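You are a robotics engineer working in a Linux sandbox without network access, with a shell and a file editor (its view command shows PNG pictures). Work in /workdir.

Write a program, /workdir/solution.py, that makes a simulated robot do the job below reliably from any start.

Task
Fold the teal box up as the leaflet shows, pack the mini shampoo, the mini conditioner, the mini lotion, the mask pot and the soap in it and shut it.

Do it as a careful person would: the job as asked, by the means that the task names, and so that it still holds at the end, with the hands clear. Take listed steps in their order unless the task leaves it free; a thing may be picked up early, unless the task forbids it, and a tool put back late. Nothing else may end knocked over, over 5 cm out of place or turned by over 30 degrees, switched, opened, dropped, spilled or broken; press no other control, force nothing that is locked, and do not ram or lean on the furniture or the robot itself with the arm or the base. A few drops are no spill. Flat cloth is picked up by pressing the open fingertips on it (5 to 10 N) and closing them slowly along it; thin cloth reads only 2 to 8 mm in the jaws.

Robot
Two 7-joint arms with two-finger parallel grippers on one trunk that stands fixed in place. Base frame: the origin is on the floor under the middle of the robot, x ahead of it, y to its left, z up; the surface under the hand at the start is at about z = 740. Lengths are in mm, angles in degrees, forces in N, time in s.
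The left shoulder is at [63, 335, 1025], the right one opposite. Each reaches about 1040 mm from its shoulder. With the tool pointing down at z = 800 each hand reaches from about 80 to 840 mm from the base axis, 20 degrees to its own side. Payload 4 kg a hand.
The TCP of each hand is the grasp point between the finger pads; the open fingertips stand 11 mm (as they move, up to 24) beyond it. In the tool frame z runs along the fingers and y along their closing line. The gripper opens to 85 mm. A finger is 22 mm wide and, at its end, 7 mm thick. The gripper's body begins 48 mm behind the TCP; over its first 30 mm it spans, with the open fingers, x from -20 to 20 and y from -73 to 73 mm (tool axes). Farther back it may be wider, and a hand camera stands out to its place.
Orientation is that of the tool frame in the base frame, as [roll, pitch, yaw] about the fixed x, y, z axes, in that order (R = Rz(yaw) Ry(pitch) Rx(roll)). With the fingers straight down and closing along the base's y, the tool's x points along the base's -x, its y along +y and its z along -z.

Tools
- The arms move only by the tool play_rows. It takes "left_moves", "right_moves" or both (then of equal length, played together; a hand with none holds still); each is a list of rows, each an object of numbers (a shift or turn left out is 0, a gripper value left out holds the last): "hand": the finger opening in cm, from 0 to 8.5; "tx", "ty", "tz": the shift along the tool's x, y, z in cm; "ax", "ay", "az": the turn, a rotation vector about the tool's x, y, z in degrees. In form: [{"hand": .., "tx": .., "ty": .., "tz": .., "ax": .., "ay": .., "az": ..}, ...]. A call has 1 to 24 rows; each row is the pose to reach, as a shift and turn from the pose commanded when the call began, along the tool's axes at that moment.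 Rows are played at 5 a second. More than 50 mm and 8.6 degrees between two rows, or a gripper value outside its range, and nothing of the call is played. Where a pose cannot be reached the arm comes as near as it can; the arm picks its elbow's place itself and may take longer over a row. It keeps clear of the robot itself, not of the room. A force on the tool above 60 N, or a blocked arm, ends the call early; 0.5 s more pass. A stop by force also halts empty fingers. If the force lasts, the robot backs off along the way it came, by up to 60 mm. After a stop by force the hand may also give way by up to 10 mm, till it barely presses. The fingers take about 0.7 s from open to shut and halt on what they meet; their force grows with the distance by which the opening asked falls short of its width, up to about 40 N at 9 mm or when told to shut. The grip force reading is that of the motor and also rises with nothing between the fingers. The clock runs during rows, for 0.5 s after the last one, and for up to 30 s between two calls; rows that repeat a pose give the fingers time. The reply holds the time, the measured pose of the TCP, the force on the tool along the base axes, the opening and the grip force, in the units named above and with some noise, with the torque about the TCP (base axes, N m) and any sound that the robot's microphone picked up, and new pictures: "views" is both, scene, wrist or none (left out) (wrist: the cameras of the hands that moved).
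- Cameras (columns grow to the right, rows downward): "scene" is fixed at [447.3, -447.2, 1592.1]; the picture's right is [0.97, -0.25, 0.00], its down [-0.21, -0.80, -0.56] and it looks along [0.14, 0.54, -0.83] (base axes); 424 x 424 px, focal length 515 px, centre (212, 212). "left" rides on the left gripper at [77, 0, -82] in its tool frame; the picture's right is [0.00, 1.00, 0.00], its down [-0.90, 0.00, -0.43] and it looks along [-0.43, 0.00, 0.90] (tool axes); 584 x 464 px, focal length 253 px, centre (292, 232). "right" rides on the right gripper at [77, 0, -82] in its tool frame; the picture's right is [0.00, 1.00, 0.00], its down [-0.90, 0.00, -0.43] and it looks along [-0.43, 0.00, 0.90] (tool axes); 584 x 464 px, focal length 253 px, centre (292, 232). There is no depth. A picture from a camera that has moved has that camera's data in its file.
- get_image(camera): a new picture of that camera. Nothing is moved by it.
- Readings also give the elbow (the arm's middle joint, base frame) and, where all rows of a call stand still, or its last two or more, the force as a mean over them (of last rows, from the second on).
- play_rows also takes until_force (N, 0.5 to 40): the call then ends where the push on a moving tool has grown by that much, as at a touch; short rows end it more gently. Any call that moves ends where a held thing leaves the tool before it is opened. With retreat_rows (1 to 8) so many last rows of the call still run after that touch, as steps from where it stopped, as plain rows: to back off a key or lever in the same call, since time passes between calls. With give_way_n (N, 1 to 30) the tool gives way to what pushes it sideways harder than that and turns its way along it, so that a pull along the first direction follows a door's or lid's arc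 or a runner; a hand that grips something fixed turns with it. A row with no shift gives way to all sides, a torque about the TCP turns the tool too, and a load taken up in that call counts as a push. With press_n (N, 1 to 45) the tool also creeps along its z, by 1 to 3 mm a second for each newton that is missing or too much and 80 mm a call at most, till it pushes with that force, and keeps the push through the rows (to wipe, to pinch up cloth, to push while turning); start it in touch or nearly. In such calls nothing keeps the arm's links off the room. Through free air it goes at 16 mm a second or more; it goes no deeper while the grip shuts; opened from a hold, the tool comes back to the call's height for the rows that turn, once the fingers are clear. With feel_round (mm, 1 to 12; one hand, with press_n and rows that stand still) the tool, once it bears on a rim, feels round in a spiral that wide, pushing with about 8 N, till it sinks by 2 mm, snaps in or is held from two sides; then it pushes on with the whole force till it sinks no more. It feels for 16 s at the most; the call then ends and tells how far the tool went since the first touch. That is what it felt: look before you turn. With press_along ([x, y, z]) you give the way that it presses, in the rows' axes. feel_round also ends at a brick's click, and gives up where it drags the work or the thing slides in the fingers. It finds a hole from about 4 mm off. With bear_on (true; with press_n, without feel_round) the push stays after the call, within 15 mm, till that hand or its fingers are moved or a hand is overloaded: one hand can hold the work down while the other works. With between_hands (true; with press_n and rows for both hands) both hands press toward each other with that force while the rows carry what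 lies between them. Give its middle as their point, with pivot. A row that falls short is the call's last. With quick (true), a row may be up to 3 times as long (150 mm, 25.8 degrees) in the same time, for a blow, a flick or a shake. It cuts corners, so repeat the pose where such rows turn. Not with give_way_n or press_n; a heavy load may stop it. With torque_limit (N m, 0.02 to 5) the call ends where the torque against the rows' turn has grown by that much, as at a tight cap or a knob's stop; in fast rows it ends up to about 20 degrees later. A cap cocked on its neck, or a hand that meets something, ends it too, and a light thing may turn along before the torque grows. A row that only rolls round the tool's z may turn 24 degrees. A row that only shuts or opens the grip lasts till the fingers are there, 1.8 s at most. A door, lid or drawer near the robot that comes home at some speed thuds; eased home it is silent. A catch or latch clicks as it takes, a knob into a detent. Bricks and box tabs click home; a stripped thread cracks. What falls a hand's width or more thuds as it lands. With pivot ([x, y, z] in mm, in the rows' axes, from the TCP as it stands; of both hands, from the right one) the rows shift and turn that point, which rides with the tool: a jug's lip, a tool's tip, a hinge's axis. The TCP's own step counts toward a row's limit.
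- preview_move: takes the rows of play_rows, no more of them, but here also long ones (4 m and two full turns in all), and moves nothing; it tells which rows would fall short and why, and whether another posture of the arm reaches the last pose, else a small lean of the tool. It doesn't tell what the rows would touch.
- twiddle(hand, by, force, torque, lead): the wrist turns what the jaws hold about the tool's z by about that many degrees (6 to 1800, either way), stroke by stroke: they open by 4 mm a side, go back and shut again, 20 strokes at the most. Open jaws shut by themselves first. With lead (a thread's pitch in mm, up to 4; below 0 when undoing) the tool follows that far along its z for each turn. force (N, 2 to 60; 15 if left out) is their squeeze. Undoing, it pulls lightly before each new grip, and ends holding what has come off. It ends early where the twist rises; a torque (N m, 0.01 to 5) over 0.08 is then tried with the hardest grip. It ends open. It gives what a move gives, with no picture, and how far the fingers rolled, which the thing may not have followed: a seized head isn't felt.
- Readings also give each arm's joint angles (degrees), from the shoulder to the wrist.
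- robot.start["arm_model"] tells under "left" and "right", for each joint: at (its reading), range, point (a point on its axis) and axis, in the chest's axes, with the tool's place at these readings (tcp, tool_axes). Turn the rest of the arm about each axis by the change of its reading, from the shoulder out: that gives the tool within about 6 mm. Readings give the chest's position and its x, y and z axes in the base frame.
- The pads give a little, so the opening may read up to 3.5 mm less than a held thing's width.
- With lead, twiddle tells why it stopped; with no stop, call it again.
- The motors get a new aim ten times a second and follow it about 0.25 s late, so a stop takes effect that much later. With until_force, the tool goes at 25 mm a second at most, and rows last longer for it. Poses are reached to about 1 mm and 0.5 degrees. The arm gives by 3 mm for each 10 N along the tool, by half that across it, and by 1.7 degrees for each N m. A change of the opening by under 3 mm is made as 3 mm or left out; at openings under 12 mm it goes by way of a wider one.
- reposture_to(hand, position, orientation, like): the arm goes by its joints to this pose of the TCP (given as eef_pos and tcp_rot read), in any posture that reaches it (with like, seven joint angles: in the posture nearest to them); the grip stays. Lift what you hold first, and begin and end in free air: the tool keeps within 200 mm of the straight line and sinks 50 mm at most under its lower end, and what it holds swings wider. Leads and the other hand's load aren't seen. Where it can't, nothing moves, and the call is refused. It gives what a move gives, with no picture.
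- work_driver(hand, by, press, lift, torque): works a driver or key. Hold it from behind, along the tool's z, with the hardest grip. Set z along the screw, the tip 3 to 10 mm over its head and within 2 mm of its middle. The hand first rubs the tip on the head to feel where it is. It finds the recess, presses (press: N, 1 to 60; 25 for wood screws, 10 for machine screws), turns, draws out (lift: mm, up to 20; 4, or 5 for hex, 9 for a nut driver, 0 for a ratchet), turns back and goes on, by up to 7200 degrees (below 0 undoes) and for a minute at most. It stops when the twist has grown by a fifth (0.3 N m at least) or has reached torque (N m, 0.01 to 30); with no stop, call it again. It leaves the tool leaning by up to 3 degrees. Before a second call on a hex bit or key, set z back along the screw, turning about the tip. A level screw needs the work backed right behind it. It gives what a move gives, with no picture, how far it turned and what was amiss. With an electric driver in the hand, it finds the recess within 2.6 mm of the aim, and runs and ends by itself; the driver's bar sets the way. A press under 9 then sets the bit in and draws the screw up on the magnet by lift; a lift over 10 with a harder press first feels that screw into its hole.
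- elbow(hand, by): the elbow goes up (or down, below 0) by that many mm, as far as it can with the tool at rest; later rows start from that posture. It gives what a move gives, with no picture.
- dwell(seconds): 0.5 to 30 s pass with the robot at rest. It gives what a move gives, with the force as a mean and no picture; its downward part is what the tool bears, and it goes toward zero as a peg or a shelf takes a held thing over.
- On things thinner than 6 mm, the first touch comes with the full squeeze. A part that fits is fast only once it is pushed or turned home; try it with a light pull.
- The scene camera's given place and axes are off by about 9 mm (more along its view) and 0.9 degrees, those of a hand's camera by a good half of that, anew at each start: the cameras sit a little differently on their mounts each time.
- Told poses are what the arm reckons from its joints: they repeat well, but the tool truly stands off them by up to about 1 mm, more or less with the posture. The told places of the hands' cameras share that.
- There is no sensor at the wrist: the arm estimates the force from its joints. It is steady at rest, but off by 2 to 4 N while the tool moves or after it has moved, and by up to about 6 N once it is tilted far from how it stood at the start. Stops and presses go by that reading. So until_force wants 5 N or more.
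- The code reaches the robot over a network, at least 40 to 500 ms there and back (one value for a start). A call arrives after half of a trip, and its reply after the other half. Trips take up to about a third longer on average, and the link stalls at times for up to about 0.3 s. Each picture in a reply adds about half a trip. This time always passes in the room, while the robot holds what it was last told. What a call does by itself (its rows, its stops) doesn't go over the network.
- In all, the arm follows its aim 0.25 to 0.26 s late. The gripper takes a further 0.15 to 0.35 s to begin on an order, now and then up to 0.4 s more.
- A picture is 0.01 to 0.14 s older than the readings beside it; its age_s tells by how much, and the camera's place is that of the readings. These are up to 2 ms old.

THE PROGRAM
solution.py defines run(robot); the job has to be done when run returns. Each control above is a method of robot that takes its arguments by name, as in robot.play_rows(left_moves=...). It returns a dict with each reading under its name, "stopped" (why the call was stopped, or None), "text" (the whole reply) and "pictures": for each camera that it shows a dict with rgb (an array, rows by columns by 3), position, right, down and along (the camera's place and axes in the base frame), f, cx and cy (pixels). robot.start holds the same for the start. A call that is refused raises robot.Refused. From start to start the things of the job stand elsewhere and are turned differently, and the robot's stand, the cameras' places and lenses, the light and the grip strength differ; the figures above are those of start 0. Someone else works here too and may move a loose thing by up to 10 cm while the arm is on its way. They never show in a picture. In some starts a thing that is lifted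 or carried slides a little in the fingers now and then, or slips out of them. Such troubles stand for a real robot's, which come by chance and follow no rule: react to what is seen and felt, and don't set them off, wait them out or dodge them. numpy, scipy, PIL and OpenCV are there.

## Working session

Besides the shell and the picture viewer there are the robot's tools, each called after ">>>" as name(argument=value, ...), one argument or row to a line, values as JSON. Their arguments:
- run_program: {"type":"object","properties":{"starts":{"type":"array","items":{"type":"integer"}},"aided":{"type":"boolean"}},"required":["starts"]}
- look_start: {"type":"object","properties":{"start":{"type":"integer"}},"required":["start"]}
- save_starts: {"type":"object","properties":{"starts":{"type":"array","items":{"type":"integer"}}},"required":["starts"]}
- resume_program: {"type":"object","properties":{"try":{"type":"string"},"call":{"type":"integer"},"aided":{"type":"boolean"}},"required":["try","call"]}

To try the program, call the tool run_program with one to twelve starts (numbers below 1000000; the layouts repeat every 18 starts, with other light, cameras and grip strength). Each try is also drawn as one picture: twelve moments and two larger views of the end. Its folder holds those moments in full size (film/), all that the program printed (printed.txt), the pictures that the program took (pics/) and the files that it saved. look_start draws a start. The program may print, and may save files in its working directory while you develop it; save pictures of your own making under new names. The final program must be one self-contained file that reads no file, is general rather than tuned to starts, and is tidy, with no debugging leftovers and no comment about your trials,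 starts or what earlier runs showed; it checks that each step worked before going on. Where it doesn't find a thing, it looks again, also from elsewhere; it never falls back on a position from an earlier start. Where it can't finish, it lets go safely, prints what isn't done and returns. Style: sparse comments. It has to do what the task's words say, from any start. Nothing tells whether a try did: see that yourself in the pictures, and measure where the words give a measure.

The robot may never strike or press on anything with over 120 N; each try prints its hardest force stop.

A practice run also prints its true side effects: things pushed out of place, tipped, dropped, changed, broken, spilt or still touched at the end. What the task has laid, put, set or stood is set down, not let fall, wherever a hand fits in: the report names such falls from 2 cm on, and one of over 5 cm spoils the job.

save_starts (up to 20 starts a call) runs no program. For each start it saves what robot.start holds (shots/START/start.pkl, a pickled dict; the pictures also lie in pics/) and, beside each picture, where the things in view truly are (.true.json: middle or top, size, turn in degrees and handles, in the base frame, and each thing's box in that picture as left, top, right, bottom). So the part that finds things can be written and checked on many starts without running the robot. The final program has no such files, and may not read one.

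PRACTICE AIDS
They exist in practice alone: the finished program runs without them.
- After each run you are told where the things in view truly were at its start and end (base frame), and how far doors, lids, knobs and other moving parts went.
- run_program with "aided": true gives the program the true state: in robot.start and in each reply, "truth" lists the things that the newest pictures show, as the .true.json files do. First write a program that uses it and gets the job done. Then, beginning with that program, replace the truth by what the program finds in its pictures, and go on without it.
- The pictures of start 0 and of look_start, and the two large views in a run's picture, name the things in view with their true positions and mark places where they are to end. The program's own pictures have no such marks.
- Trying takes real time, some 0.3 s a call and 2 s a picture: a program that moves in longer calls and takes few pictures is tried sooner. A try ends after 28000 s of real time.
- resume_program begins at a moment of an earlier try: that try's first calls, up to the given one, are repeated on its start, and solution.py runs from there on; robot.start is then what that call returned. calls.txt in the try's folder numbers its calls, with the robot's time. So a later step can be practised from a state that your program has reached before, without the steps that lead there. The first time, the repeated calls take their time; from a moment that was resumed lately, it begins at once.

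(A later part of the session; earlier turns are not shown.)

```bash
cd /workdir/dev; cat carton.py see.py items.py
```

```text
def mirrored(half):
    return half + [(-x, y) for x, y in reversed(half)]


def panel_table():
    """name: (parent, a point of its crease, the way it reaches out, outline), all in the flat blank."""
    inner = [(48, -182.5), (48.5, -185.4), (80.5, -185.4), (81, -182.5), (110.4, -182.5), (113.1, -134.5)]
    panels = {
        "base": (None, (0, 0), (0, 1), mirrored([(116.5, -76.5), (116.5, 76.5)])),
        "front wall": ("base", (0, -76.5), (0, -1), mirrored([(116.5, -127.7), (116.5, -76.5)])),
        "wall top": ("front wall", (0, -127.7), (0, -1), mirrored([(113.1, -134.5), (113.1, -127.7)])),
        "inner wall": ("wall top", (0, -134.5), (0, -1), mirrored(inner)),
        "back wall": ("base", (0, 76.5), (0, 1), mirrored([(116.5, 76.5), (116.5, 127.5)])),
        "lid": ("back wall", (0, 127.5), (0, 1), mirrored([(112.3, 127.5), (112.3, 270.6)])),
        "lid flap": ("lid", (0, 270.6), (0, 1), mirrored([(107.1, 270.6), (94.8, 314.1)])),
    }
    ear = [(119.5, 73), (165.1, 73), (165.1, 112.4), (155.1, 132.2), (119.5, 132.2)]
    wing = [(112.3, 134.8), (124.3, 139.5), (135.6, 149.3), (154.5, 181.3), (154.5, 248), (112.3, 264.8)]
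    for side, s in (("right", 1), ("left", -1)):
        flip = lambda points: [(s * x, y) for x, y in points][::s]
        panels[f"{side} side"] = ("base", (s * 116.5, 0), (s, 0), flip([(116.5, -73), (167, -73), (167, 73), (116.5, 73)]))
        panels[f"{side} back ear"] = (f"{side} side", (s * 142.5, 73), (0, 1), flip(ear))
        panels[f"{side} front ear"] = (f"{side} side", (s * 142.5, -73), (0, -1), flip([(x, -y) for x, y in ear[::-1]]))
        panels[f"{side} lid wing"] = ("lid", (s * 112.3, 203), (s, 0), flip(wing))
    return panels


def outline_pieces():
    """The outlines of panels and slots in short pieces: their panel, ends, outward normal, and whether they are the blank's cut edge."""
    outlines = [np.array(panel[3], np.float32) for panel in PANELS.values()]
    pieces = []
    for index, outline in [*enumerate(outlines), *((0, np.array(slot)) for slot in SLOTS)]:
        for a, b in zip(outline, np.roll(outline, -1, 0)):
            normal = unit([b[1] - a[1], a[0] - b[0]])
            ends = np.linspace(a, b, int(np.linalg.norm(b - a) // 9) + 2)
            for p, q in zip(ends, ends[1:]):
                beyond = tuple(map(float, (p + q) / 2 + normal))
                cut = all(cv2.pointPolygonTest(other, beyond, False) < 0 for other in outlines)
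                pieces.append((index, [[*p, 0], [*q, 0]], [*normal, 0], cut))
    return [np.array(column) for column in zip(*pieces)]


def carried_by(names):
    """For each panel, whether it moves with one of the named creases."""
    moved = set(names)
    for name, (parent, *_) in PANELS.items():
        if parent in moved:
            moved.add(name)
    return np.array([name in moved for name in PANELS])


PANELS = panel_table()
CREASES = list(PANELS)[1:]
SLOTS = [[(s * 46.5, -71.3), (s * 82.5, -71.3), (s * 82.5, -66.8), (s * 46.5, -66.8)] for s in (1, -1)]
PIECE_PANEL, PIECE_ENDS, PIECE_NORMAL, PIECE_CUT = outline_pieces()
PANEL_BOUNDS = np.array([[np.min(panel[3], 0), np.max(panel[3], 0)] for panel in PANELS.values()])
FACE = UP * 1.5


class Carton(dict):
    """The box: where it lies (x, y, yaw, on a table at z) and how far each crease is folded, by name."""

    def but(self, changes):
        return Carton({**self, **changes})

    def way(self, x, y, z=0.0):
        return rot(UP, self["yaw"]) @ np.array([x, y, z], float)

    def at(self, x, y, z=0.0):
        return np.array([self["x"], self["y"], self["z"]]) + self.way(x, y, z)

    def local(self, p):
        return (np.asarray(p) - self.at(0, 0)) @ rot(UP, self["yaw"])

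    def placings(self):
        """For each panel, the turn and shift that take it from the flat blank (mid-card at z = 0) to the room."""
        placed = {"base": (rot(UP, self["yaw"]), self.at(0, 0) + FACE)}
        for name, (parent, crease, out, _) in list(PANELS.items())[1:]:
            R, t = placed[parent]
            turn, crease = rot([out[1], -out[0], 0], self[name]), np.array([*crease, 0.0])
            placed[name] = R @ turn, t + R @ (crease - turn @ crease)
        return placed

    def stacked(self):
        return [np.array(column) for column in zip(*self.placings().values())]

    def points(self, flat, panel):
        R, t = self.stacked()
        return np.einsum("nij,nj->ni", R[panel], flat) + t[panel]

    def in_sight(self, points, eye):
        """Which of the points no panel hides from the eye."""
        R, t = self.stacked()
        p = np.einsum("kji,nkj->nki", R, points[:, None] - t)
        e = np.einsum("kji,kj->ki", R, eye - t)
        share = p[..., 2] / (p[..., 2] - e[:, 2] + 1e-9)
        hit = (p + (e - p) * share[..., None])[..., :2]
        within = ((hit > PANEL_BOUNDS[:, 0] + 1) & (hit < PANEL_BOUNDS[:, 1] - 1)).all(-1)
        return ~(within & (share > 0) & (share < 1) & (np.abs(p[..., 2]) > 1.6)).any(1)


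def flat_blank(x, y, yaw, z):
    return Carton(dict.fromkeys(CREASES, 0.0), x=x, y=y, yaw=yaw, z=z)


TABLE_TINT = np.array([1.07, 1.0, 0.82], np.float32)
FOOT_SHADOW = 2.6


def sample(image, pixels):
    u, v = np.moveaxis(np.asarray(pixels, np.float32), -1, 0)
    return cv2.remap(image, u, v, cv2.INTER_LINEAR, borderMode=cv2.BORDER_CONSTANT, borderValue=(np.nan,) * 4)


def disc(size):
    return cv2.getStructuringElement(cv2.MORPH_ELLIPSE, (size, size))


def table_colour(pictures):
    """The commonest bright, warm colour in the pictures."""
    rgb = np.concatenate([np.asarray(p["rgb"], np.float32)[:280:4, ::4].reshape(-1, 3) for p in pictures])
    rgb = rgb[rgb[:, 0] > np.percentile(rgb[:, 0], 65)]
    return np.median(rgb, 0)


class Camera:
    """A hand camera: how it really sits on its mount (turn, shift), and the gains that undo its colour cast."""

    def __init__(self, pictures):
        self.mount = np.zeros(6)
        self.gain = TABLE_TINT / table_colour(pictures)


class View:
    """One picture, sorted into teal, not teal and unknown (the robot and other grey things)."""

    def __init__(self, picture, camera):
        self.camera = camera
        self.told = np.array(picture["position"], float), np.array([picture[k] for k in ("right", "down", "along")], float)
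        self.f, self.centre = picture["f"], np.array([picture["cx"], picture["cy"]]) - 0.5
        self.rgb = cv2.GaussianBlur(np.asarray(picture["rgb"], np.float32), (0, 0), 0.7) * camera.gain
        r, g, b = cv2.split(self.rgb)
        total = r + g + b + 0.08
        self.teal = np.clip(((g + b) / 2 - r) / total / 0.18 + 0.25, 0, 1)
        grey = (self.teal < 0.65) & (((r - b) / total < 0.04) | (total < 0.8)) | (total < 0.33)
        unknown = cv2.dilate(cv2.morphologyEx(grey.astype(np.uint8), cv2.MORPH_OPEN, disc(9)), disc(5)) > 0
        self.teal[unknown] = np.nan
        parts = cv2.connectedComponents(unknown[250:].astype(np.uint8))[1]
        self.clear = np.ones(total.shape, bool)
        self.clear[250:] = cv2.dilate(np.isin(parts, parts[-1][parts[-1] > 0]).astype(np.uint8), disc(9)) == 0
        logs = np.log((self.rgb + 0.05) / (TABLE_TINT + 0.05))
        self.light = logs[..., 1]
        self.tint = logs[..., 0] - self.light + 1j * (logs[..., 2] - self.light)

    def pose(self, mount=None):
        mount = self.camera.mount if mount is None else mount
        position, axes = self.told
        return position + mount[3:] @ axes, from_rotvec(mount[:3]).T @ axes

    def ahead(self, points, mount=None):
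        eye, axes = self.pose(mount)
        return (points - eye) @ axes.T

    def pixels(self, ahead):
        return ahead[..., :2] / np.maximum(ahead[..., 2:], 1.0) * self.f + self.centre

    def project(self, points, mount=None):
        return self.pixels(self.ahead(points, mount))

    def on_level(self, pixels, z):
        eye, axes = self.pose()
        rays = np.c_[(pixels - self.centre) / self.f, np.ones(len(pixels))] @ axes
        return eye + rays * (z - eye[2]) / np.minimum(rays[:, 2:], -1e-3)

    def fill(self, canvas, ahead, value):
        if ahead[:, 2].min() < 20:
            kept = []
            for a, b in zip(ahead, np.roll(ahead, -1, 0)):
                kept += [a] * int(a[2] >= 20)
                if (a[2] < 20) != (b[2] < 20):
                    kept.append(a + (b - a) * (20 - a[2]) / (b[2] - a[2]))
            if len(kept) < 3:
                return
            ahead = np.array(kept)
        cv2.fillPoly(canvas, [np.int32((self.pixels(ahead) * 2 + 0.5) * 8)], value, cv2.LINE_8, 3)

    def render(self, box):
        """Where this picture would show teal."""
        height, width = self.teal.shape
        canvas = np.zeros((2 * height, 2 * width), np.uint8)
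        eye, axes = self.pose()
        R, t = box.stacked()
        for k, panel in enumerate(PANELS.values()):
            face = FACE * np.sign((eye - t[k]) @ R[k][:, 2])
            self.fill(canvas, ((np.c_[panel[3], np.zeros(len(panel[3]))] + face) @ R[k].T + t[k] - eye) @ axes.T, 255)
        for slot in SLOTS:
            corners = np.c_[slot, np.full(4, 1.5)] @ R[0].T + t[0]
            if box["wall top"] < 80 and unit(eye - corners[0])[2] > 0.65 and box.in_sight(corners, eye).all():
                self.fill(canvas, (corners - eye) @ axes.T, 0)
        panel = PIECE_PANEL[PIECE_CUT]
        strips = np.concatenate([PIECE_ENDS[PIECE_CUT] + FACE, PIECE_ENDS[PIECE_CUT][:, ::-1] - FACE], 1)
        strips = np.einsum("nij,nkj->nki", R[panel], strips) + t[panel, None]
        middles = strips.mean(1)
        facing = np.einsum("nij,nj,ni->n", R[panel], PIECE_NORMAL[PIECE_CUT], eye - middles) > 0
        for strip in (strips[facing & box.in_sight(middles, eye)] - eye) @ axes.T:
            self.fill(canvas, strip, 0)
        return cv2.resize(canvas, (width, height), interpolation=cv2.INTER_AREA).astype(np.float32) / 255

    def mismatch(self, box):
        return np.nansum((cv2.blur(self.render(box), (3, 3)) - self.teal) ** 2)

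    def edges(self, box, reach):
        """Model edge points in sight, their normals in the picture, and where along these the picture has them."""
        eye = self.pose()[0]
        R, t = box.stacked()
        height = np.einsum("kj,kj->k", eye - t, R[:, :, 2])[PIECE_PANEL]
        face = np.sign(height)[:, None] * FACE
        flat = PIECE_ENDS.mean(1) + face
        points = box.points(flat, PIECE_PANEL)
        pixels = self.project(points)
        tangent = self.project(box.points(PIECE_ENDS[:, 0] + face, PIECE_PANEL)) - pixels
        normal = tangent[:, ::-1] * [1, -1] / (np.linalg.norm(tangent, axis=1, keepdims=True) + 1e-9)
        line = lambda half: pixels[:, None] + normal[:, None] * np.arange(-half, half + 1)[:, None]
        model = np.diff(sample(cv2.GaussianBlur(self.render(box), (0, 0), 0.8), line(4)), axis=1)
        seen = np.diff(sample(self.teal, line(reach + 5)), axis=1)
        strength = (model ** 2).sum(1)
        match = np.einsum("nk,nsk->ns", model, np.lib.stride_tricks.sliding_window_view(seen, 8, axis=1))
        expected = (strength > 0.08) & (np.abs(model[:, 2:6]).max(1) > 0.15) & np.isfinite(match[:, reach + 1])
        depth = self.ahead(points)[:, 2]
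        expected &= (depth > 40) & (np.abs(height) > 0.08 * depth) & box.in_sight(points, eye)
        match = np.nan_to_num(match / (strength[:, None] + 1e-6))
        best = (match[:, 1:-1] * (1 - 0.3 * np.abs(np.linspace(-1, 1, 2 * reach + 1)))).argmax(1) + 1
        a, b, c = (match[np.arange(len(best)), best + k] for k in (-1, 0, 1))
        offset = best - reach - 1 + np.clip((c - a) / (2 * np.maximum(2 * b - a - c, 1e-6)), -0.5, 0.5)
        offset[b < 0.35] = np.nan
        foot = ~PIECE_CUT & (face[:, 2] < 0) & (points[:, 2] < box["z"] + 5)
        offset -= foot * np.sign(model.sum(1)) * FOOT_SHADOW * self.f / np.maximum(depth, 40)
        return PIECE_PANEL[expected], flat[expected], normal[expected], offset[expected]


def fit(box, views, spreads, reaches, cameras=(), doubtful=()):
    """Fits the named numbers of the box, and the mounts of `cameras`, to the edges of the panels that are not in doubt.

    Gives the number of edge points found and expected."""
    names, count = list(spreads), len(spreads)
    spread = np.r_[list(spreads.values()), np.tile([0.5, 0.5, 0.5, 4, 4, 7], len(cameras))]
    moved = np.r_[np.zeros(count), np.ravel([camera.mount for camera in cameras])]
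    for reach in reaches:
        H, g = np.diag(spread ** -2.0), -moved / spread ** 2
        support = np.zeros(2)
        for view in views:
            panel, flat, normal, offset = view.edges(box, reach)
            support += np.sum(np.abs(offset) < 2.2), len(offset)
            used = np.isfinite(offset) & ~carried_by(doubtful)[panel]
            panel, flat, normal, offset = (a[used] for a in (panel, flat, normal, offset))
            points = box.points(flat, panel)
            pixels = view.project(points)
            J = np.zeros((len(offset), len(spread)))
            for k, name in enumerate(names):
                J[:, k] = ((view.project(box.but({name: box[name] + 0.01}).points(flat, panel)) - pixels) * normal).sum(1) / 0.01
            if view.camera in cameras:
                for k, nudge in enumerate(np.eye(6) * 0.01, count + 6 * cameras.index(view.camera)):
                    J[:, k] = ((view.project(points, view.camera.mount + nudge) - pixels) * normal).sum(1) / 0.01
            weight = 0.3 / (1 + (offset / (0.4 * reach)) ** 2) ** 1.5
            H += J.T @ (J * weight[:, None])
            g += J.T @ (offset * weight)
        step = np.linalg.solve(H, g)
        moved += step
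        for name, change in zip(names, step):
            box[name] += change
        for camera, change in zip(cameras, step[count:].reshape(-1, 6)):
            camera.mount += change
    return support


def scan(box, views, name, low, high, step=4.0):
    """Sets one number of the box to the value that best explains the pictures, staying put on a tie."""
    values = np.arange(low, high + 1e-6, step)
    costs = [sum(view.mismatch(box.but({name: v})) for view in views) + 0.2 * abs(v - box[name]) for v in values]
    box[name] = float(values[int(np.argmin(costs))])


class Plan:
    """A grid over the table, for looking at pictures from above."""

    def __init__(self, low, high, cell):
        self.cell = cell
        self.xy = np.stack(np.meshgrid(*(np.arange(a, b, cell) for a, b in zip(low, high)), indexing="ij"), -1)

    def pixels(self, view, z):
        return view.project(np.dstack([self.xy, np.full(self.xy.shape[:2], z)]))

    def layers(self, views, images, z):
        return np.array([sample(np.where(view.clear.reshape(view.clear.shape + (1,) * (image.ndim - 2)), image, np.nan).astype(np.float32),
                                self.pixels(view, z)) for view, image in zip(views, images)])

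    def mean(self, views, images, z):
        seen = self.layers(views, images, z)
        return (np.nansum(seen, 0) / np.maximum(np.isfinite(seen).sum(0), 1)).astype(np.float32)

    def cells(self, xy):
        return np.int32(np.round((np.asarray(xy)[..., :2] - self.xy[0, 0]) / self.cell))[..., ::-1]

    def shape(self, polygons):
        mask = np.zeros(self.xy.shape[:2], np.uint8)
        for polygon in polygons:
            cv2.fillPoly(mask, [self.cells(polygon)], 1)
        return mask


def footprint(box):
    return [np.c_[panel[3], np.zeros(len(panel[3]))] @ R.T + t for panel, (R, t) in zip(PANELS.values(), box.placings().values())]


def search_box(box, views, yaws):
    """Slides and turns the box's footprint over the teal that the pictures agree on."""
    plan, patch = Plan((-200, -1000), (1300, 1000), 5.0), Plan((-370, -370), (371, 371), 5.0)
    teal = plan.mean(views, [view.teal - 0.5 for view in views], box["z"] + 3)
    best = -np.inf
    for yaw in yaws:
        shape = patch.shape(footprint(box.but({"x": 0, "y": 0, "yaw": yaw})))
        score = cv2.matchTemplate(teal, (2.0 * shape - cv2.dilate(shape, disc(13))).astype(np.float32), cv2.TM_CCORR)
        if score.max() > best:
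            best = score.max()
            x, y = plan.xy[np.unravel_index(score.argmax(), score.shape)] + 370
            box.update(x=x, y=y, yaw=float(yaw))


def bar(x0, x1, half0, half1=None):
    return np.array([(x0, -half0), (x1, -(half1 or half0)), (x1, half1 or half0), (x0, half0)], float)


def circle(radius):
    turn = np.radians(np.arange(0, 360, 15))
    return radius * np.c_[np.cos(turn), np.sin(turn)]


def reach(xy):
    """How far a place on the table is from the nearer shoulder."""
    return np.hypot(xy[..., 0] - SHOULDER[0], np.abs(xy[..., 1]) - SHOULDER[1])


SHOULDER = np.array([63.0, 335.0])
BOTTLE = dict(length=82, width=34, grip=-9, period=360, full=0.7, paint=[bar(-41, -32, 16), bar(6, 14, 17), bar(14, 24, 17, 9)],
              label=[bar(-31, 5, 14)], cap=[bar(25, 41, 9)])
POT = dict(length=43, width=43, grip=0, period=1, full=0.45, paint=[circle(22)], label=[circle(17)], cap=[])
SOAP = dict(length=60, width=40, grip=0, period=180, full=0.8, paint=[bar(-30, 30, 20)], label=[], cap=[])


class Item:
    """A thing to pack. Its x runs along its length (toward a bottle's cap); `hue` is taken against the table's colour."""

    def __init__(self, name, kind, hue, leeway):
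        self.name, self.hue, self.leeway = name, hue, leeway
        self.__dict__.update(kind)
        self.xy, self.yaw, self.packed = None, 0.0, False

    def outline(self, margin=0.0, xy=None, yaw=None):
        corners = bar(-self.length / 2 - margin, self.length / 2 + margin, self.width / 2 + margin)
        return corners @ rot(UP, self.yaw if yaw is None else yaw)[:2, :2].T + (self.xy if xy is None else xy)

    def distance(self, xy):
        if self.period == 1:
            return np.linalg.norm(xy - self.xy, axis=-1) - self.width / 2
        beyond = np.abs((xy - self.xy) @ rot(UP, self.yaw)[:2, :2]) - [self.length / 2, self.width / 2]
        return np.linalg.norm(np.maximum(beyond, 0), axis=-1) + np.minimum(beyond.max(-1), 0)

    def colours(self, view, box):
        """How much each pixel looks like this thing's paint, like a dark cap, and unlike table, label or box."""
        off = wrap(np.degrees(np.angle(view.tint)) - self.hue) / self.leeway
        paint = np.clip(np.abs(view.tint) / 0.14 - 1, 0, 1) * np.exp(-off ** 4)
        cap = np.clip(-view.light / 0.3 - 2, 0, 1) * np.clip(view.tint.real / 0.1, 0, 1)
        card = (view.teal > 0.9) & (cv2.dilate(view.render(box), disc(15)) > 0)
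        return np.dstack([paint, cap, np.clip(np.abs(view.tint) / 0.14 - 1.3, 0, 1) * ~card - 0.7])

    def template(self, cell, yaw):
        patch = Plan((-60, -60), (60.1, 60.1), cell)
        paint, label, cap = (patch.shape([p @ rot(UP, yaw)[:2, :2].T for p in part]) for part in (self.paint, self.label, self.cap))
        whole, paint = paint | label | cap, paint & ~label
        plain = cv2.dilate(whole, disc(int(10 / cell) * 2 + 1)) - whole + label * bool(self.cap)
        share = 0.3 * bool(self.cap)
        return np.dstack([(1 - share) * paint / paint.sum(), share * cap / max(cap.sum(), 1), -0.9 * plain / plain.sum()]).astype(np.float32)

    def match(self, views, maps, plan, z, yaws):
        mean = cv2.GaussianBlur(plan.mean(views, maps, z + 15), (0, 0), 1.5 / plan.cell)
        best = (-1.0, None, 0.0)
        for yaw in yaws:
            score = (cv2.matchTemplate(mean, self.template(plan.cell, yaw), cv2.TM_CCORR) - 0.9 * 0.7) / self.full
            score[reach(plan.xy[:score.shape[0], :score.shape[1]] + 60) > 830] = -1.0
            if score.max() > best[0]:
                best = (score.max(), plan.xy[np.unravel_index(score.argmax(), score.shape)] + 60, float(yaw))
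        return best

    def find(self, views, box, z, low, high):
        """Looks for the thing, lying at level z, between two corners; tells how well it was seen, from 0 to 1."""
        maps = [self.colours(view, box) for view in views]
        _, xy, yaw = self.match(views, maps, Plan(np.array(low) - 60, np.array(high) + 60, 3.0), z, np.arange(0, self.period, 15))
        score, xy, yaw = self.match(views, maps, Plan(xy - 69, xy + 70, 1.0), z, yaw + np.arange(-12, 13, 2) * (self.period > 1))
        if score > 0.3:
            self.xy, self.yaw = xy, yaw
        return score


def wanted_items():
    return [Item("mini shampoo", BOTTLE, 212, 20), Item("mini conditioner", BOTTLE, 302, 16), Item("mini lotion", BOTTLE, 38, 18),
            Item("mask pot", POT, 70, 24), Item("soap", SOAP, 272, 15)]


class Table:
    """Where the table top is bare (the blank and the things to pack aside), and where something else stands on it."""

    def __init__(self, views, box, items):
        self.plan = plan = Plan((0, -900), (1200, 900), 4.0)
        ours = cv2.dilate(plan.shape(footprint(box) + [item.outline(16) for item in items if item.xy is not None]), disc(5))
        plain = [(np.abs(view.tint) < 0.1) & (view.light - np.percentile(view.light[:270], 80) > -0.45) for view in views]
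        rough = [cv2.morphologyEx(cv2.GaussianBlur(view.light, (0, 0), 0.8), cv2.MORPH_GRADIENT, disc(5)) > 0.085 for view in views]
        top = (plan.mean(views, plain, box["z"]) > 0.55) & (plan.mean(views, rough, box["z"]) < 0.4)
        top = cv2.morphologyEx(top.astype(np.uint8) | ours, cv2.MORPH_OPEN, disc(11))
        parts = cv2.connectedComponents(top)[1]
        top = parts == parts[tuple(plan.cells(box.at(0, 0))[::-1])]
        others, sizes = cv2.connectedComponentsWithStats((~top).astype(np.uint8))[1:3]
        top |= sizes[others, cv2.CC_STAT_AREA] < 250
        across = (top & (ours == 0))[:, np.abs(plan.xy[0, :, 1]) < 500].mean(1)
        self.edge = plan.xy[np.argmax(across > 0.25), 0, 0] - 9
        before = plan.xy[..., 0] < self.edge + 12
        self.bare, self.taken = top & ~before, ~top & ~before
        self.free = self.distances(self.taken)

    def distances(self, mask):
        return cv2.distanceTransform((mask == 0).astype(np.uint8), cv2.DIST_L2, 5) * self.plan.cell

    def room(self, xy):
        """How far these places are from whatever else stands on the table."""
        cells = np.clip(self.plan.cells(xy), 0, np.array(self.free.shape[::-1]) - 1)
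        return self.free[cells[..., 1], cells[..., 0]]
```

```bash
cd /workdir/dev; cat fold.py
```

```text
FINGERTIP = np.array([(sx * 11.0, sy * y, z) for sx in (1, -1) for sy in (1, -1) for y, z in ((6.0, 0.0), (12.4, -7.0))])
HOVER, CARRY, OVER_WALL, OVER_LID = 100.0, 38.0, 75.0, 215.0
SIDE_NAME = {1: "right", -1: "left"}
LOCKED = dict.fromkeys(("front wall", "wall top", "inner wall", "right side", "left side", "right front ear", "left front ear"), 90.0)


def against(point, normal, R):
    """Where the tip of the shut fingers is when they touch a face at `point`."""
    corners = FINGERTIP @ R.T
    depth = corners @ normal
    weight = np.exp(-(depth - depth.min()) / 2.0)
    corner = weight @ corners / weight.sum()
    return point - corner - normal * (depth.min() - corner @ normal)


def free_edge(name, along=0.0):
    """A point of the edge that lies opposite a panel's crease, the way out to it, and the panel's length."""
    _, crease, out, outline = PANELS[name]
    length = 48.0 if name == "inner wall" else max((np.array(outline) - crease) @ out)
    out = np.array([*out, 0.0])
    return np.array([*crease, 0.0]) + out * length + np.abs(out[[1, 0, 2]]) * along, out, length


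def flap_tip(box, name, R, along=0.0, overlap=18.0):
    """The fingertip's place for pushing a panel over by its edge."""
    turn, shift = box.placings()[name]
    edge, out, _ = free_edge(name, along)
    edge, out, normal = turn @ edge + shift, turn @ out, -turn[:, 2]
    if normal[2] < 0:
        tip = edge + unit(normal * [1, 1, 0]) * (12.4 + 1.5 * out[2]) - UP * overlap
    else:
        tip = against(edge - out * (overlap - 7.0) - normal * 0.5, normal, R)
    tip[2] = max(tip[2], box["z"] + 4.0)
    return tip


def ear_tip(box, name, R):
    """The fingertip's place for pushing an ear round, low down and near its end."""
    turn, shift = box.placings()[name]
    _, crease, out, _ = PANELS[name]
    normal = -unit(turn[:, 2] * [1, 1, 0])
    tip = turn @ [crease[0], crease[1] + out[1] * 48, 0] + shift + normal * (1.5 - (FINGERTIP @ R.T @ normal).min())
    tip[2] = box["z"] + 10.0
    return tip


def sweep(start, end, step):
    return np.linspace(start, end, int(abs(end - start) // step) + 2)


def tries(count, done, complaint):
    """Counts attempts until `done` holds."""
    for attempt in range(count):
        if done():
            return
        yield attempt
    if not done():
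        raise Trouble(complaint)


class Bench:
    """The box on the table and the two hands: `fore` works at the box's front, `aft` at its lid."""

    def __init__(self, robot):
        self.rig = Rig(robot)
        self.items = wanted_items()
        self.box = flat_blank(0.0, 0.0, 0.0, TABLE_HEIGHT)
        self.table = self.fore = self.aft = self.holder = None
        self.least_match = 0.42

    @property
    def front(self):
        return self.box.way(0, -1)

    @property
    def back(self):
        return self.box.way(0, 1)

    @property
    def near(self):
        """The sign of the box's x on the side toward the robot."""
        return 1 if self.box.way(1, 0)[0] < 0 else -1

    @property
    def far(self):
        return self.box.way(-self.near, 0)

    @property
    def headroom(self):
        return OVER_LID if self.box["back wall"] > 10 else HOVER

    def own(self, hand):
        return self.front if hand is self.fore else self.back

    def level(self, height):
        return self.box["z"] + height

    def loose_creases(self):
        return [name for name in CREASES if name not in LOCKED or self.box["wall top"] < 80]

    def refit(self, views, ranges):
        """Fits the box to the pictures, searching the named creases over their ranges; tells whether it matches."""
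        box = self.box
        place = dict(x=2.0, y=2.0, yaw=0.8) if self.holder else dict(x=5.0, y=5.0, yaw=2.0)
        fit(box, views, place, (8, 4) if self.holder else (12, 6, 3), doubtful=ranges)
        for name, (low, high) in ranges.items():
            scan(box, views, name, low, high)
        folded = {name: 4.0 if name in ranges else 1.5 for name in self.loose_creases() if name in ranges or abs(box[name]) > 3}
        found, expected = fit(box, views, {**place, **folded}, (7, 4, 4))
        return found >= 8 and found >= (0.3 if self.holder else self.least_match) * expected

    def search(self, views, ranges):
        """Finds the box wherever it is now."""
        box, before = self.box, Carton(self.box)
        search_box(box, views, before["yaw"] + np.arange(-45, 46, 3))
        for name, span, step in (("x", 24, 4), ("y", 24, 4), ("yaw", 8, 2)) * 2:
            scan(box, views, name, box[name] - span, box[name] + span, step)
        if not self.refit(views, ranges):
            box.update(before)
            raise Lost("the box is not to be seen")

    def look(self, ranges=None):
        """Looks at the box from the hands that are up."""
        box, before = self.box, Carton(self.box)
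        raised = [hand for hand in self.rig.hands if hand.tip()[2] > self.level(65)]
        if not self.refit(self.rig.views(*raised), ranges or {}):
            box.update(before)
            raise Lost("the box does not look as expected")
        if self.holder and np.linalg.norm(box.at(0, 0) - before.at(0, 0)) > 15:
            raise Lost("the box has moved")

    def withdraw(self, hand, height=130, y=None):
        """Takes a hand up and over to its own end of the box."""
        y = y or (-190 if hand is self.fore else 210)
        height = max(height, self.headroom * (hand is self.aft))
        hand.travel(self.box.at(0, y, height), upright(self.own(hand)), self.level(height), gap=0)

    def hold(self, hand, x, y):
        """Presses the box down with one hand, which leans away to leave room for the other."""
        if self.holder is hand:
            return
        if hand is self.fore:
            self.withdraw(self.aft, y=max(210, y + 155))
        else:
            self.withdraw(self.fore)
        R = leaning(self.own(hand), 32, self.own(hand))
        hand.travel(self.box.at(x, y, 75), R, self.level(100), gap=0)
        self.look()
        hand.settle(self.box.at(x, y, 22))
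        self.press(hand, x, y, 7, (42,))
        if not 4 < self.box.local(hand.tip())[2] < 12:
            raise Lost("the holding hand did not come down on the card")

    def press(self, hand, x, y, height, forces, lean=(0, 0, 0)):
        hand.unloaded = hand.read("force")
        hand.go(self.box.at(x, y, height), step=8)
        self.holder = hand
        for force in forces:
            hand.bear(force, lean)

    def let_go(self):
        hand, self.holder = self.holder, None
        if hand:
            hand.ease_off()


class Folder(Bench):
    """Folds the blank, crease by crease. Card springs back to about 0.58 of the angle it was bent to."""

    def brace(self, out):
        """The holder presses harder and leans against the push that is to come."""
        self.holder.bear(44, out * 13)

    def prise(self, hand, name, along, attempt):
        """Lifts a flat panel's edge by the friction of a fingertip pressed against it; tells whether the edge came along."""
        edge, out, length = free_edge(name, along)
        edge, out = self.box.at(*edge), self.box.way(*out)
        on_table = (edge + out * 12)[0] > self.table.edge + 6
        low = UP * (-2.5 - 2.0 * max(out[0], 0) if on_table else (-0.7, 0.3, -1.7)[attempt % 3])
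        self.brace(out)
        hand.move([(edge + out * 16 + 60 * UP, None), (edge + out * 16 + 12 * UP, None)])
        unloaded = hand.read("force")
        hand.move([(edge + out * 14 + low, None), (edge + out * 6 + low, None)], step=6)
        if not on_table:
            hand.shift(UP * np.clip((edge + low - hand.tip())[2], -2, 2))
        push = dict(press_n=min(24 + attempt, 28), press_along=hand.along(-out))
        hand.wait(4, **push)
        start = hand.aimed_tip()
        arc = [(start + length * (out * (np.cos(t) - 1) + UP * np.sin(t)), None) for t in np.radians(sweep(3, 50, 3.5))]
        lifted = not hand.move(arc, **push) and np.linalg.norm(hand.read("force") - unloaded) > 9
        hand.shift(out * 42, step=10)
        return lifted

    def bend(self, hand, name, upto, along=0.0, overlap=18.0):
        """Pushes a lifted panel over to `upto` degrees, lets the crease set, and eases it back."""
        R, rest = hand.aim[1], self.box[name]
        tip = lambda angle: flap_tip(self.box.but({name: angle}), name, R, along, overlap)
        out = self.box.way(*PANELS[name][2])
        start = tip(rest) + out * 10
        hand.move([(np.r_[start[:2], hand.aimed_tip()[2]], None), (None, None), (start, None)], step=30)
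        hand.move([(tip(angle), None) for angle in sweep(rest, upto, 8)], step=10)
        self.rig.dwell(3)
        hand.move([(tip(angle), None) for angle in sweep(upto, 0.45 * upto, 10)[1:]] + [(tip(0.45 * upto) + out * 8, None)], step=12)
        self.box[name] = 0.57 * upto

    def inspect(self, hand, spot, ranges=None):
        """Lifts the working hand to a place over the box and looks."""
        camera = max((self.front, self.back, self.far), key=lambda way: way @ hand.aim[1][:, 0])
        hand.travel(self.box.at(*spot), upright(camera), self.level(spot[2]), gap=0)
        self.look(ranges)

    def fold_flap(self, hand, name, spot, upto, least, along=(0, 0), ears=()):
        """Prises a panel up and bends it until it stays at `least` degrees or more."""
        box = self.box
        self.inspect(hand, spot, {name: (0, 120)} if box[name] else {})
        lifted = box[name] > 45
        for attempt in tries(8, lambda: box[name] >= least, f"the {name} does not stay up"):
            if lifted:
                self.holder.bear(40)
                self.bend(hand, name, upto, along[1])
                upto = min(upto + 4, 174)
                box.update(dict.fromkeys(ears, -30.0))
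                self.inspect(hand, spot, {name: (0, 120), **dict.fromkeys(ears[:1], (-64, 12))})
                lifted = box[name] > 45
            else:
                lifted = self.prise(hand, name, along[0], attempt)
                box.update({name: 28.0 * lifted, **dict.fromkeys(ears, 0.0)})
                self.inspect(hand, spot, {name: (16, 64)} if lifted else {})

    def fold_ear(self, hand, name, spot):
        box = self.box
        self.inspect(hand, spot, {name: (-64, 12 if box[name] < 12 else 120)})
        for attempt in tries(3, lambda: box[name] >= 82, f"the {name} does not stay in"):
            tip = lambda angle: ear_tip(box.but({name: angle}), name, hand.aim[1])
            first, upto = max(box[name] - 22, -64), 158 + 3 * attempt
            hand.move([(tip(first) + 80 * UP, None), (None, None), (tip(first), None)], step=25)
            hand.move([(tip(angle), None) for angle in sweep(first, upto, 10)], step=12)
            self.rig.dwell(3)
            hand.move([(tip(angle), None) for angle in sweep(upto, 66, 12)[1:]] + [(None, None)])
            box[name] = 90.0
            self.inspect(hand, spot, {name: (-48, 120)})

    def sides(self):
        self.hold(self.aft, 0, 0)
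        for s, upto in ((self.near, 165), (-self.near, 171)):
            side = SIDE_NAME[s]
            self.fore.go(self.box.at(s * 70, -110, 130))
            self.fold_flap(self.fore, f"{side} side", (s * 70, -50, 130), upto, 86, (0, -20), (f"{side} front ear", f"{side} back ear"))
        self.let_go()

    def ears(self, end, sign, hand, holder):
        self.hold(holder, 0, -sign * 22)
        for s in (self.near, -self.near):
            hand.go(self.box.at(s * 85, sign * 120, 130))
            self.fold_ear(hand, f"{SIDE_NAME[s]} {end} ear", (s * 85, sign * 60, 130))

    def back_ears(self):
        self.ears("back", 1, self.aft, self.fore)
        self.let_go()

    def front_ears(self):
        self.ears("front", -1, self.fore, self.aft)

    def curl(self, hand, edge, reach, force, path):
        """Presses on the front end of the card and lifts it along an arc, easing the push as it rises."""
        out = self.front
        self.brace(out)
        hand.move([(edge + out * 22 + 90 * UP, None), (edge + out * 22 + 12 * UP, None)], step=35)
        hand.move([(edge + out * 20 - 2.5 * UP, None), (edge + out * 11 - 2.5 * UP, None)], step=6)
        hand.wait(6, press_n=force, press_along=hand.along(-out))
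        start = hand.aimed_tip()
        way = [(start - out * (reach * (1 - np.cos(np.radians(angle))) + (push - force) / 1.8) + UP * (reach * np.sin(np.radians(angle)) + rise), None)
               for angle, push, rise in path]
        hand.move(way, step=3.0)
        hand.shift(out * 50, step=10)

    def inner_wall(self):
        hand, box, spot = self.fore, self.box, (self.near * 40, -150, 120)
        self.hold(self.aft, 0, 22)
        hand.travel(box.at(*spot), upright(self.far), self.level(120), gap=0)
        self.look({"inner wall": (0, 120)} if box["inner wall"] else {})
        path = ((8, 28, 2), (16, 28, 3), (24, 28, 2), (32, 26, 0), (40, 22, -4), (50, 18, -6), (60, 14, -7), (70, 11, -8), (80, 8, -8), (90, 6, -8))
        for _ in tries(4, lambda: box["inner wall"] > 12, "the inner wall does not come off the table"):
            self.curl(hand, box.at(0, -182.5), 48.2, 28, path)
            box["inner wall"] = 45.0
            self.inspect(hand, spot, {"inner wall": (0, 90)})
        for attempt in tries(3, lambda: box["inner wall"] > 66, "the inner wall does not stay bent"):
            self.bend(hand, "inner wall", 144 + 5 * attempt, overlap=16)
            self.inspect(hand, spot, {"inner wall": (8, 120)})

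    def front_wall(self):
        hand, box, spot = self.fore, self.box, (0, -110, 150)
        self.hold(self.aft, 0, 22)
        hand.travel(box.at(*spot), upright(self.front), self.level(150))
        path = ((8, 24, 2), (16, 24, 2), (24, 22, 2), (32, 18, 1), (40, 15, -3), (50, 12, -7), (60, 10, -12), (70, 9, -16))
        for _ in tries(4, lambda: box["front wall"] > 22, "the front wall does not come off the table"):
            self.curl(hand, box.at(0, -137 - 24 * max(np.cos(np.radians(box["inner wall"])), 0)), 58, 24, path)
            box["front wall"] = 35.0
            self.inspect(hand, spot, {"front wall": (0, 70), "inner wall": (40, 110)})
        hand.move([(box.at(0, -155, 120), None), (box.at(0, -155, 32), None)], step=35)
        hand.go(box.at(0, -90, 32), step=8)
        self.rig.dwell(3)
        hand.go(box.at(0, -150, 32), step=12)
        box["front wall"] = 48.0
        self.inspect(hand, spot, {"front wall": (20, 70), "inner wall": (40, 110)})

    def roll(self):
        """One hand closes round the front and inner walls and rolls them together; the other presses the tabs home."""
        fore, aft, box = self.fore, self.aft, self.box
        x = -self.near * 60

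        def cage(wall, height, tilt, gap):
            turn, shift = box.but({"front wall": wall}).placings()["front wall"]
            across = self.front * np.cos(np.radians(tilt)) - UP * np.sin(np.radians(tilt))
            return turn @ [x, -76.5 - height, -1.5] + shift - across * gap / 2, leaning(self.front, tilt, self.far)

        for _ in tries(3, lambda: box["front wall"] > 80, "the tabs of the inner wall do not lock"):
            self.hold(aft, 0, 22)
            aft.bear(36)
            fore.travel(box.at(x, -150, 90), cage(45, 62, 45, 44)[1], self.level(120), gap=44)
            fore.move([(box.at(x, -128, 76), None), (box.at(x, -115, 67), None)], step=10)
            for stage in ((45, 62, 45, 44), (53, 52, 45, 44), (60, 44, 45, 44), (75, 42, 42, 44), (87, 39, 30, 44), (88, 38, 20, 44),
                          (88, 37, 11, 41), (88, 30, 0, 36), (88, 19, 0, 30), (88, 10, 0, 25), (88, 8, 0, 18)):
                fore.move([cage(*stage)], step=8, turn=4, gap=stage[3])
            self.let_go()
            fore.move([(box.at(x, -71, 8), None)] * 4, gap=14)
            self.rig.heard = ""
            self.press_wall(aft, self.near * 72)
            for _ in range(3):
                fore.move([(box.at(x, -73, 7), None)] * 6, gap=0)
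                fore.wait(5, gap=14)
                if "click" in self.rig.heard:
                    break
            else:
                self.let_go()
                aft.travel(box.at(self.near * 20, 22, 22), leaning(self.back, 32, self.back), self.level(100))
                self.press(aft, self.near * 20, 22, 7, (42,))
            fore.wait(3, gap=30)
            fore.go(box.at(x, -73, 100), step=20)
            self.let_go()
            box.update(LOCKED)
            self.withdraw(aft)
            self.check_lock()

    def press_wall(self, hand, x):
        """Presses the top of the front wall down, and keeps doing so."""
        box = self.box
        R = leaning(-self.far, 22, self.own(hand))
        hand.travel(box.at(x, -71, 82), R, self.level(90), gap=0)
        self.press(hand, x, -71, 61, (18, 32, 45), self.back * 3)

    def check_lock(self):
        box = self.box
        self.fore.travel(box.at(0, -70, 150), upright(self.front), self.level(130), gap=0)
        views = self.rig.views()
        sprung = box.but({"front wall": 51.0, "wall top": 29.0, "inner wall": 78.0})
        if sum(view.mismatch(sprung) - view.mismatch(box) for view in views) < 0:
            box.update(sprung)
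        if not self.refit(views, {} if box["front wall"] > 80 else {"front wall": (30, 76), "inner wall": (40, 110)}):
            raise Lost("the box does not look as expected")

    def lid_flaps(self):
        hand = self.aft
        self.hold(self.fore, 0, 175)
        for s in (self.near, -self.near):
            hand.go(self.box.at(s * 70, 290, 130))
            self.fold_flap(hand, f"{SIDE_NAME[s]} lid wing", (s * 70, 235, 130), 161, 86, (-3, 15))
        spot = (self.near * 40, 300, 120)
        hand.go(self.box.at(*spot))
        hand.travel(self.box.at(*spot), upright(self.far), self.level(120))
        self.fold_flap(hand, "lid flap", spot, 112, 54)
        hand.go(self.box.at(0, 330, 130))
        self.let_go()

    def back_wall(self):
        """Swings the lid and the back wall up by a wing, then pushes the wall against the ears."""
        hand, box, s = self.aft, self.box, -self.near
        self.hold(self.fore, -s * 25, 22)
        for _ in tries(3, lambda: box["back wall"] > 12, "the back wall does not come up"):
            self.inspect(hand, (s * 50, 220, 150))
            turn, shift = box.placings()[f"{SIDE_NAME[s]} lid wing"]
            grip, R = turn @ [s * 128, 176, 0] + shift, leaning(self.back, 48, self.front)
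            hand.travel(grip - R[:, 2] * 60, R, self.level(130), gap=30)
            hand.go(grip, step=15)
            hand.move([(grip, None)] * 3, gap=0)
            hinge, axis = box.at(0, 76.5, 1.5), box.way(1, 0)
            swung = lambda angle: (hinge + rot(axis, angle) @ (grip - hinge), rot(axis, angle) @ R)
            hand.move([swung(angle) for angle in sweep(4, 72, 4.5)])
            self.rig.dwell(2)
            hand.move([swung(angle) for angle in sweep(68, 32, 5)])
            hand.wait(3, gap=30)
            hand.shift(-hand.aim[1][:, 2] * 60 + 20 * UP)
            box["back wall"] = 25.0
            hand.travel(box.at(0, 200, 210), upright(self.back), self.level(210), gap=0)
            self.look({"back wall": (0, 50)})
        self.push_lid(((box["back wall"], 0, 118, 55), (35, 3, 110, 55), (48, 5, 80, 55), (62, 5, 50, 55), (76, 3, 22, 50), (89, 0, 8, 50)))
        self.rig.dwell(3)
        hand.move([self.behind_lid(*stage) for stage in ((76, 3, 22, 50), (62, 3, 50, 55), (48, 3, 80, 55), (35, 3, 110, 55), (24, 0, 118, 55))], step=15)
        hand.shift(self.back * 70)
        box["back wall"] = 38.0
        hand.travel(box.at(0, 200, 230), upright(self.back), self.level(230))
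        self.let_go()
        self.withdraw(self.fore)
        self.look({"back wall": (10, 60), "lid": (-10, 20)})

    def behind_lid(self, wall, lid, height, tilt):
        R = leaning(self.back, tilt, self.back)
        turn, shift = self.box.but({"back wall": wall, "lid": lid}).placings()["lid"]
        return against(turn @ [0, 127.5 + height, -1.5] + shift, -turn[:, 2], R), R

    def push_lid(self, stages):
        """Gets a finger under the lid from behind and pushes: stages of wall angle, lid angle, place on the lid, lean."""
        hand = self.aft
        wall, lid, height, tilt = stages[0]
        tip, R = self.behind_lid(wall - 5, lid, height, tilt)
        tip[2] = max(tip[2], self.level(34))
        hand.travel(tip + self.back * 75, R, self.level(210), gap=0)
        hand.move([(tip, R)] + [self.behind_lid(*stage) for stage in stages], step=12)
```

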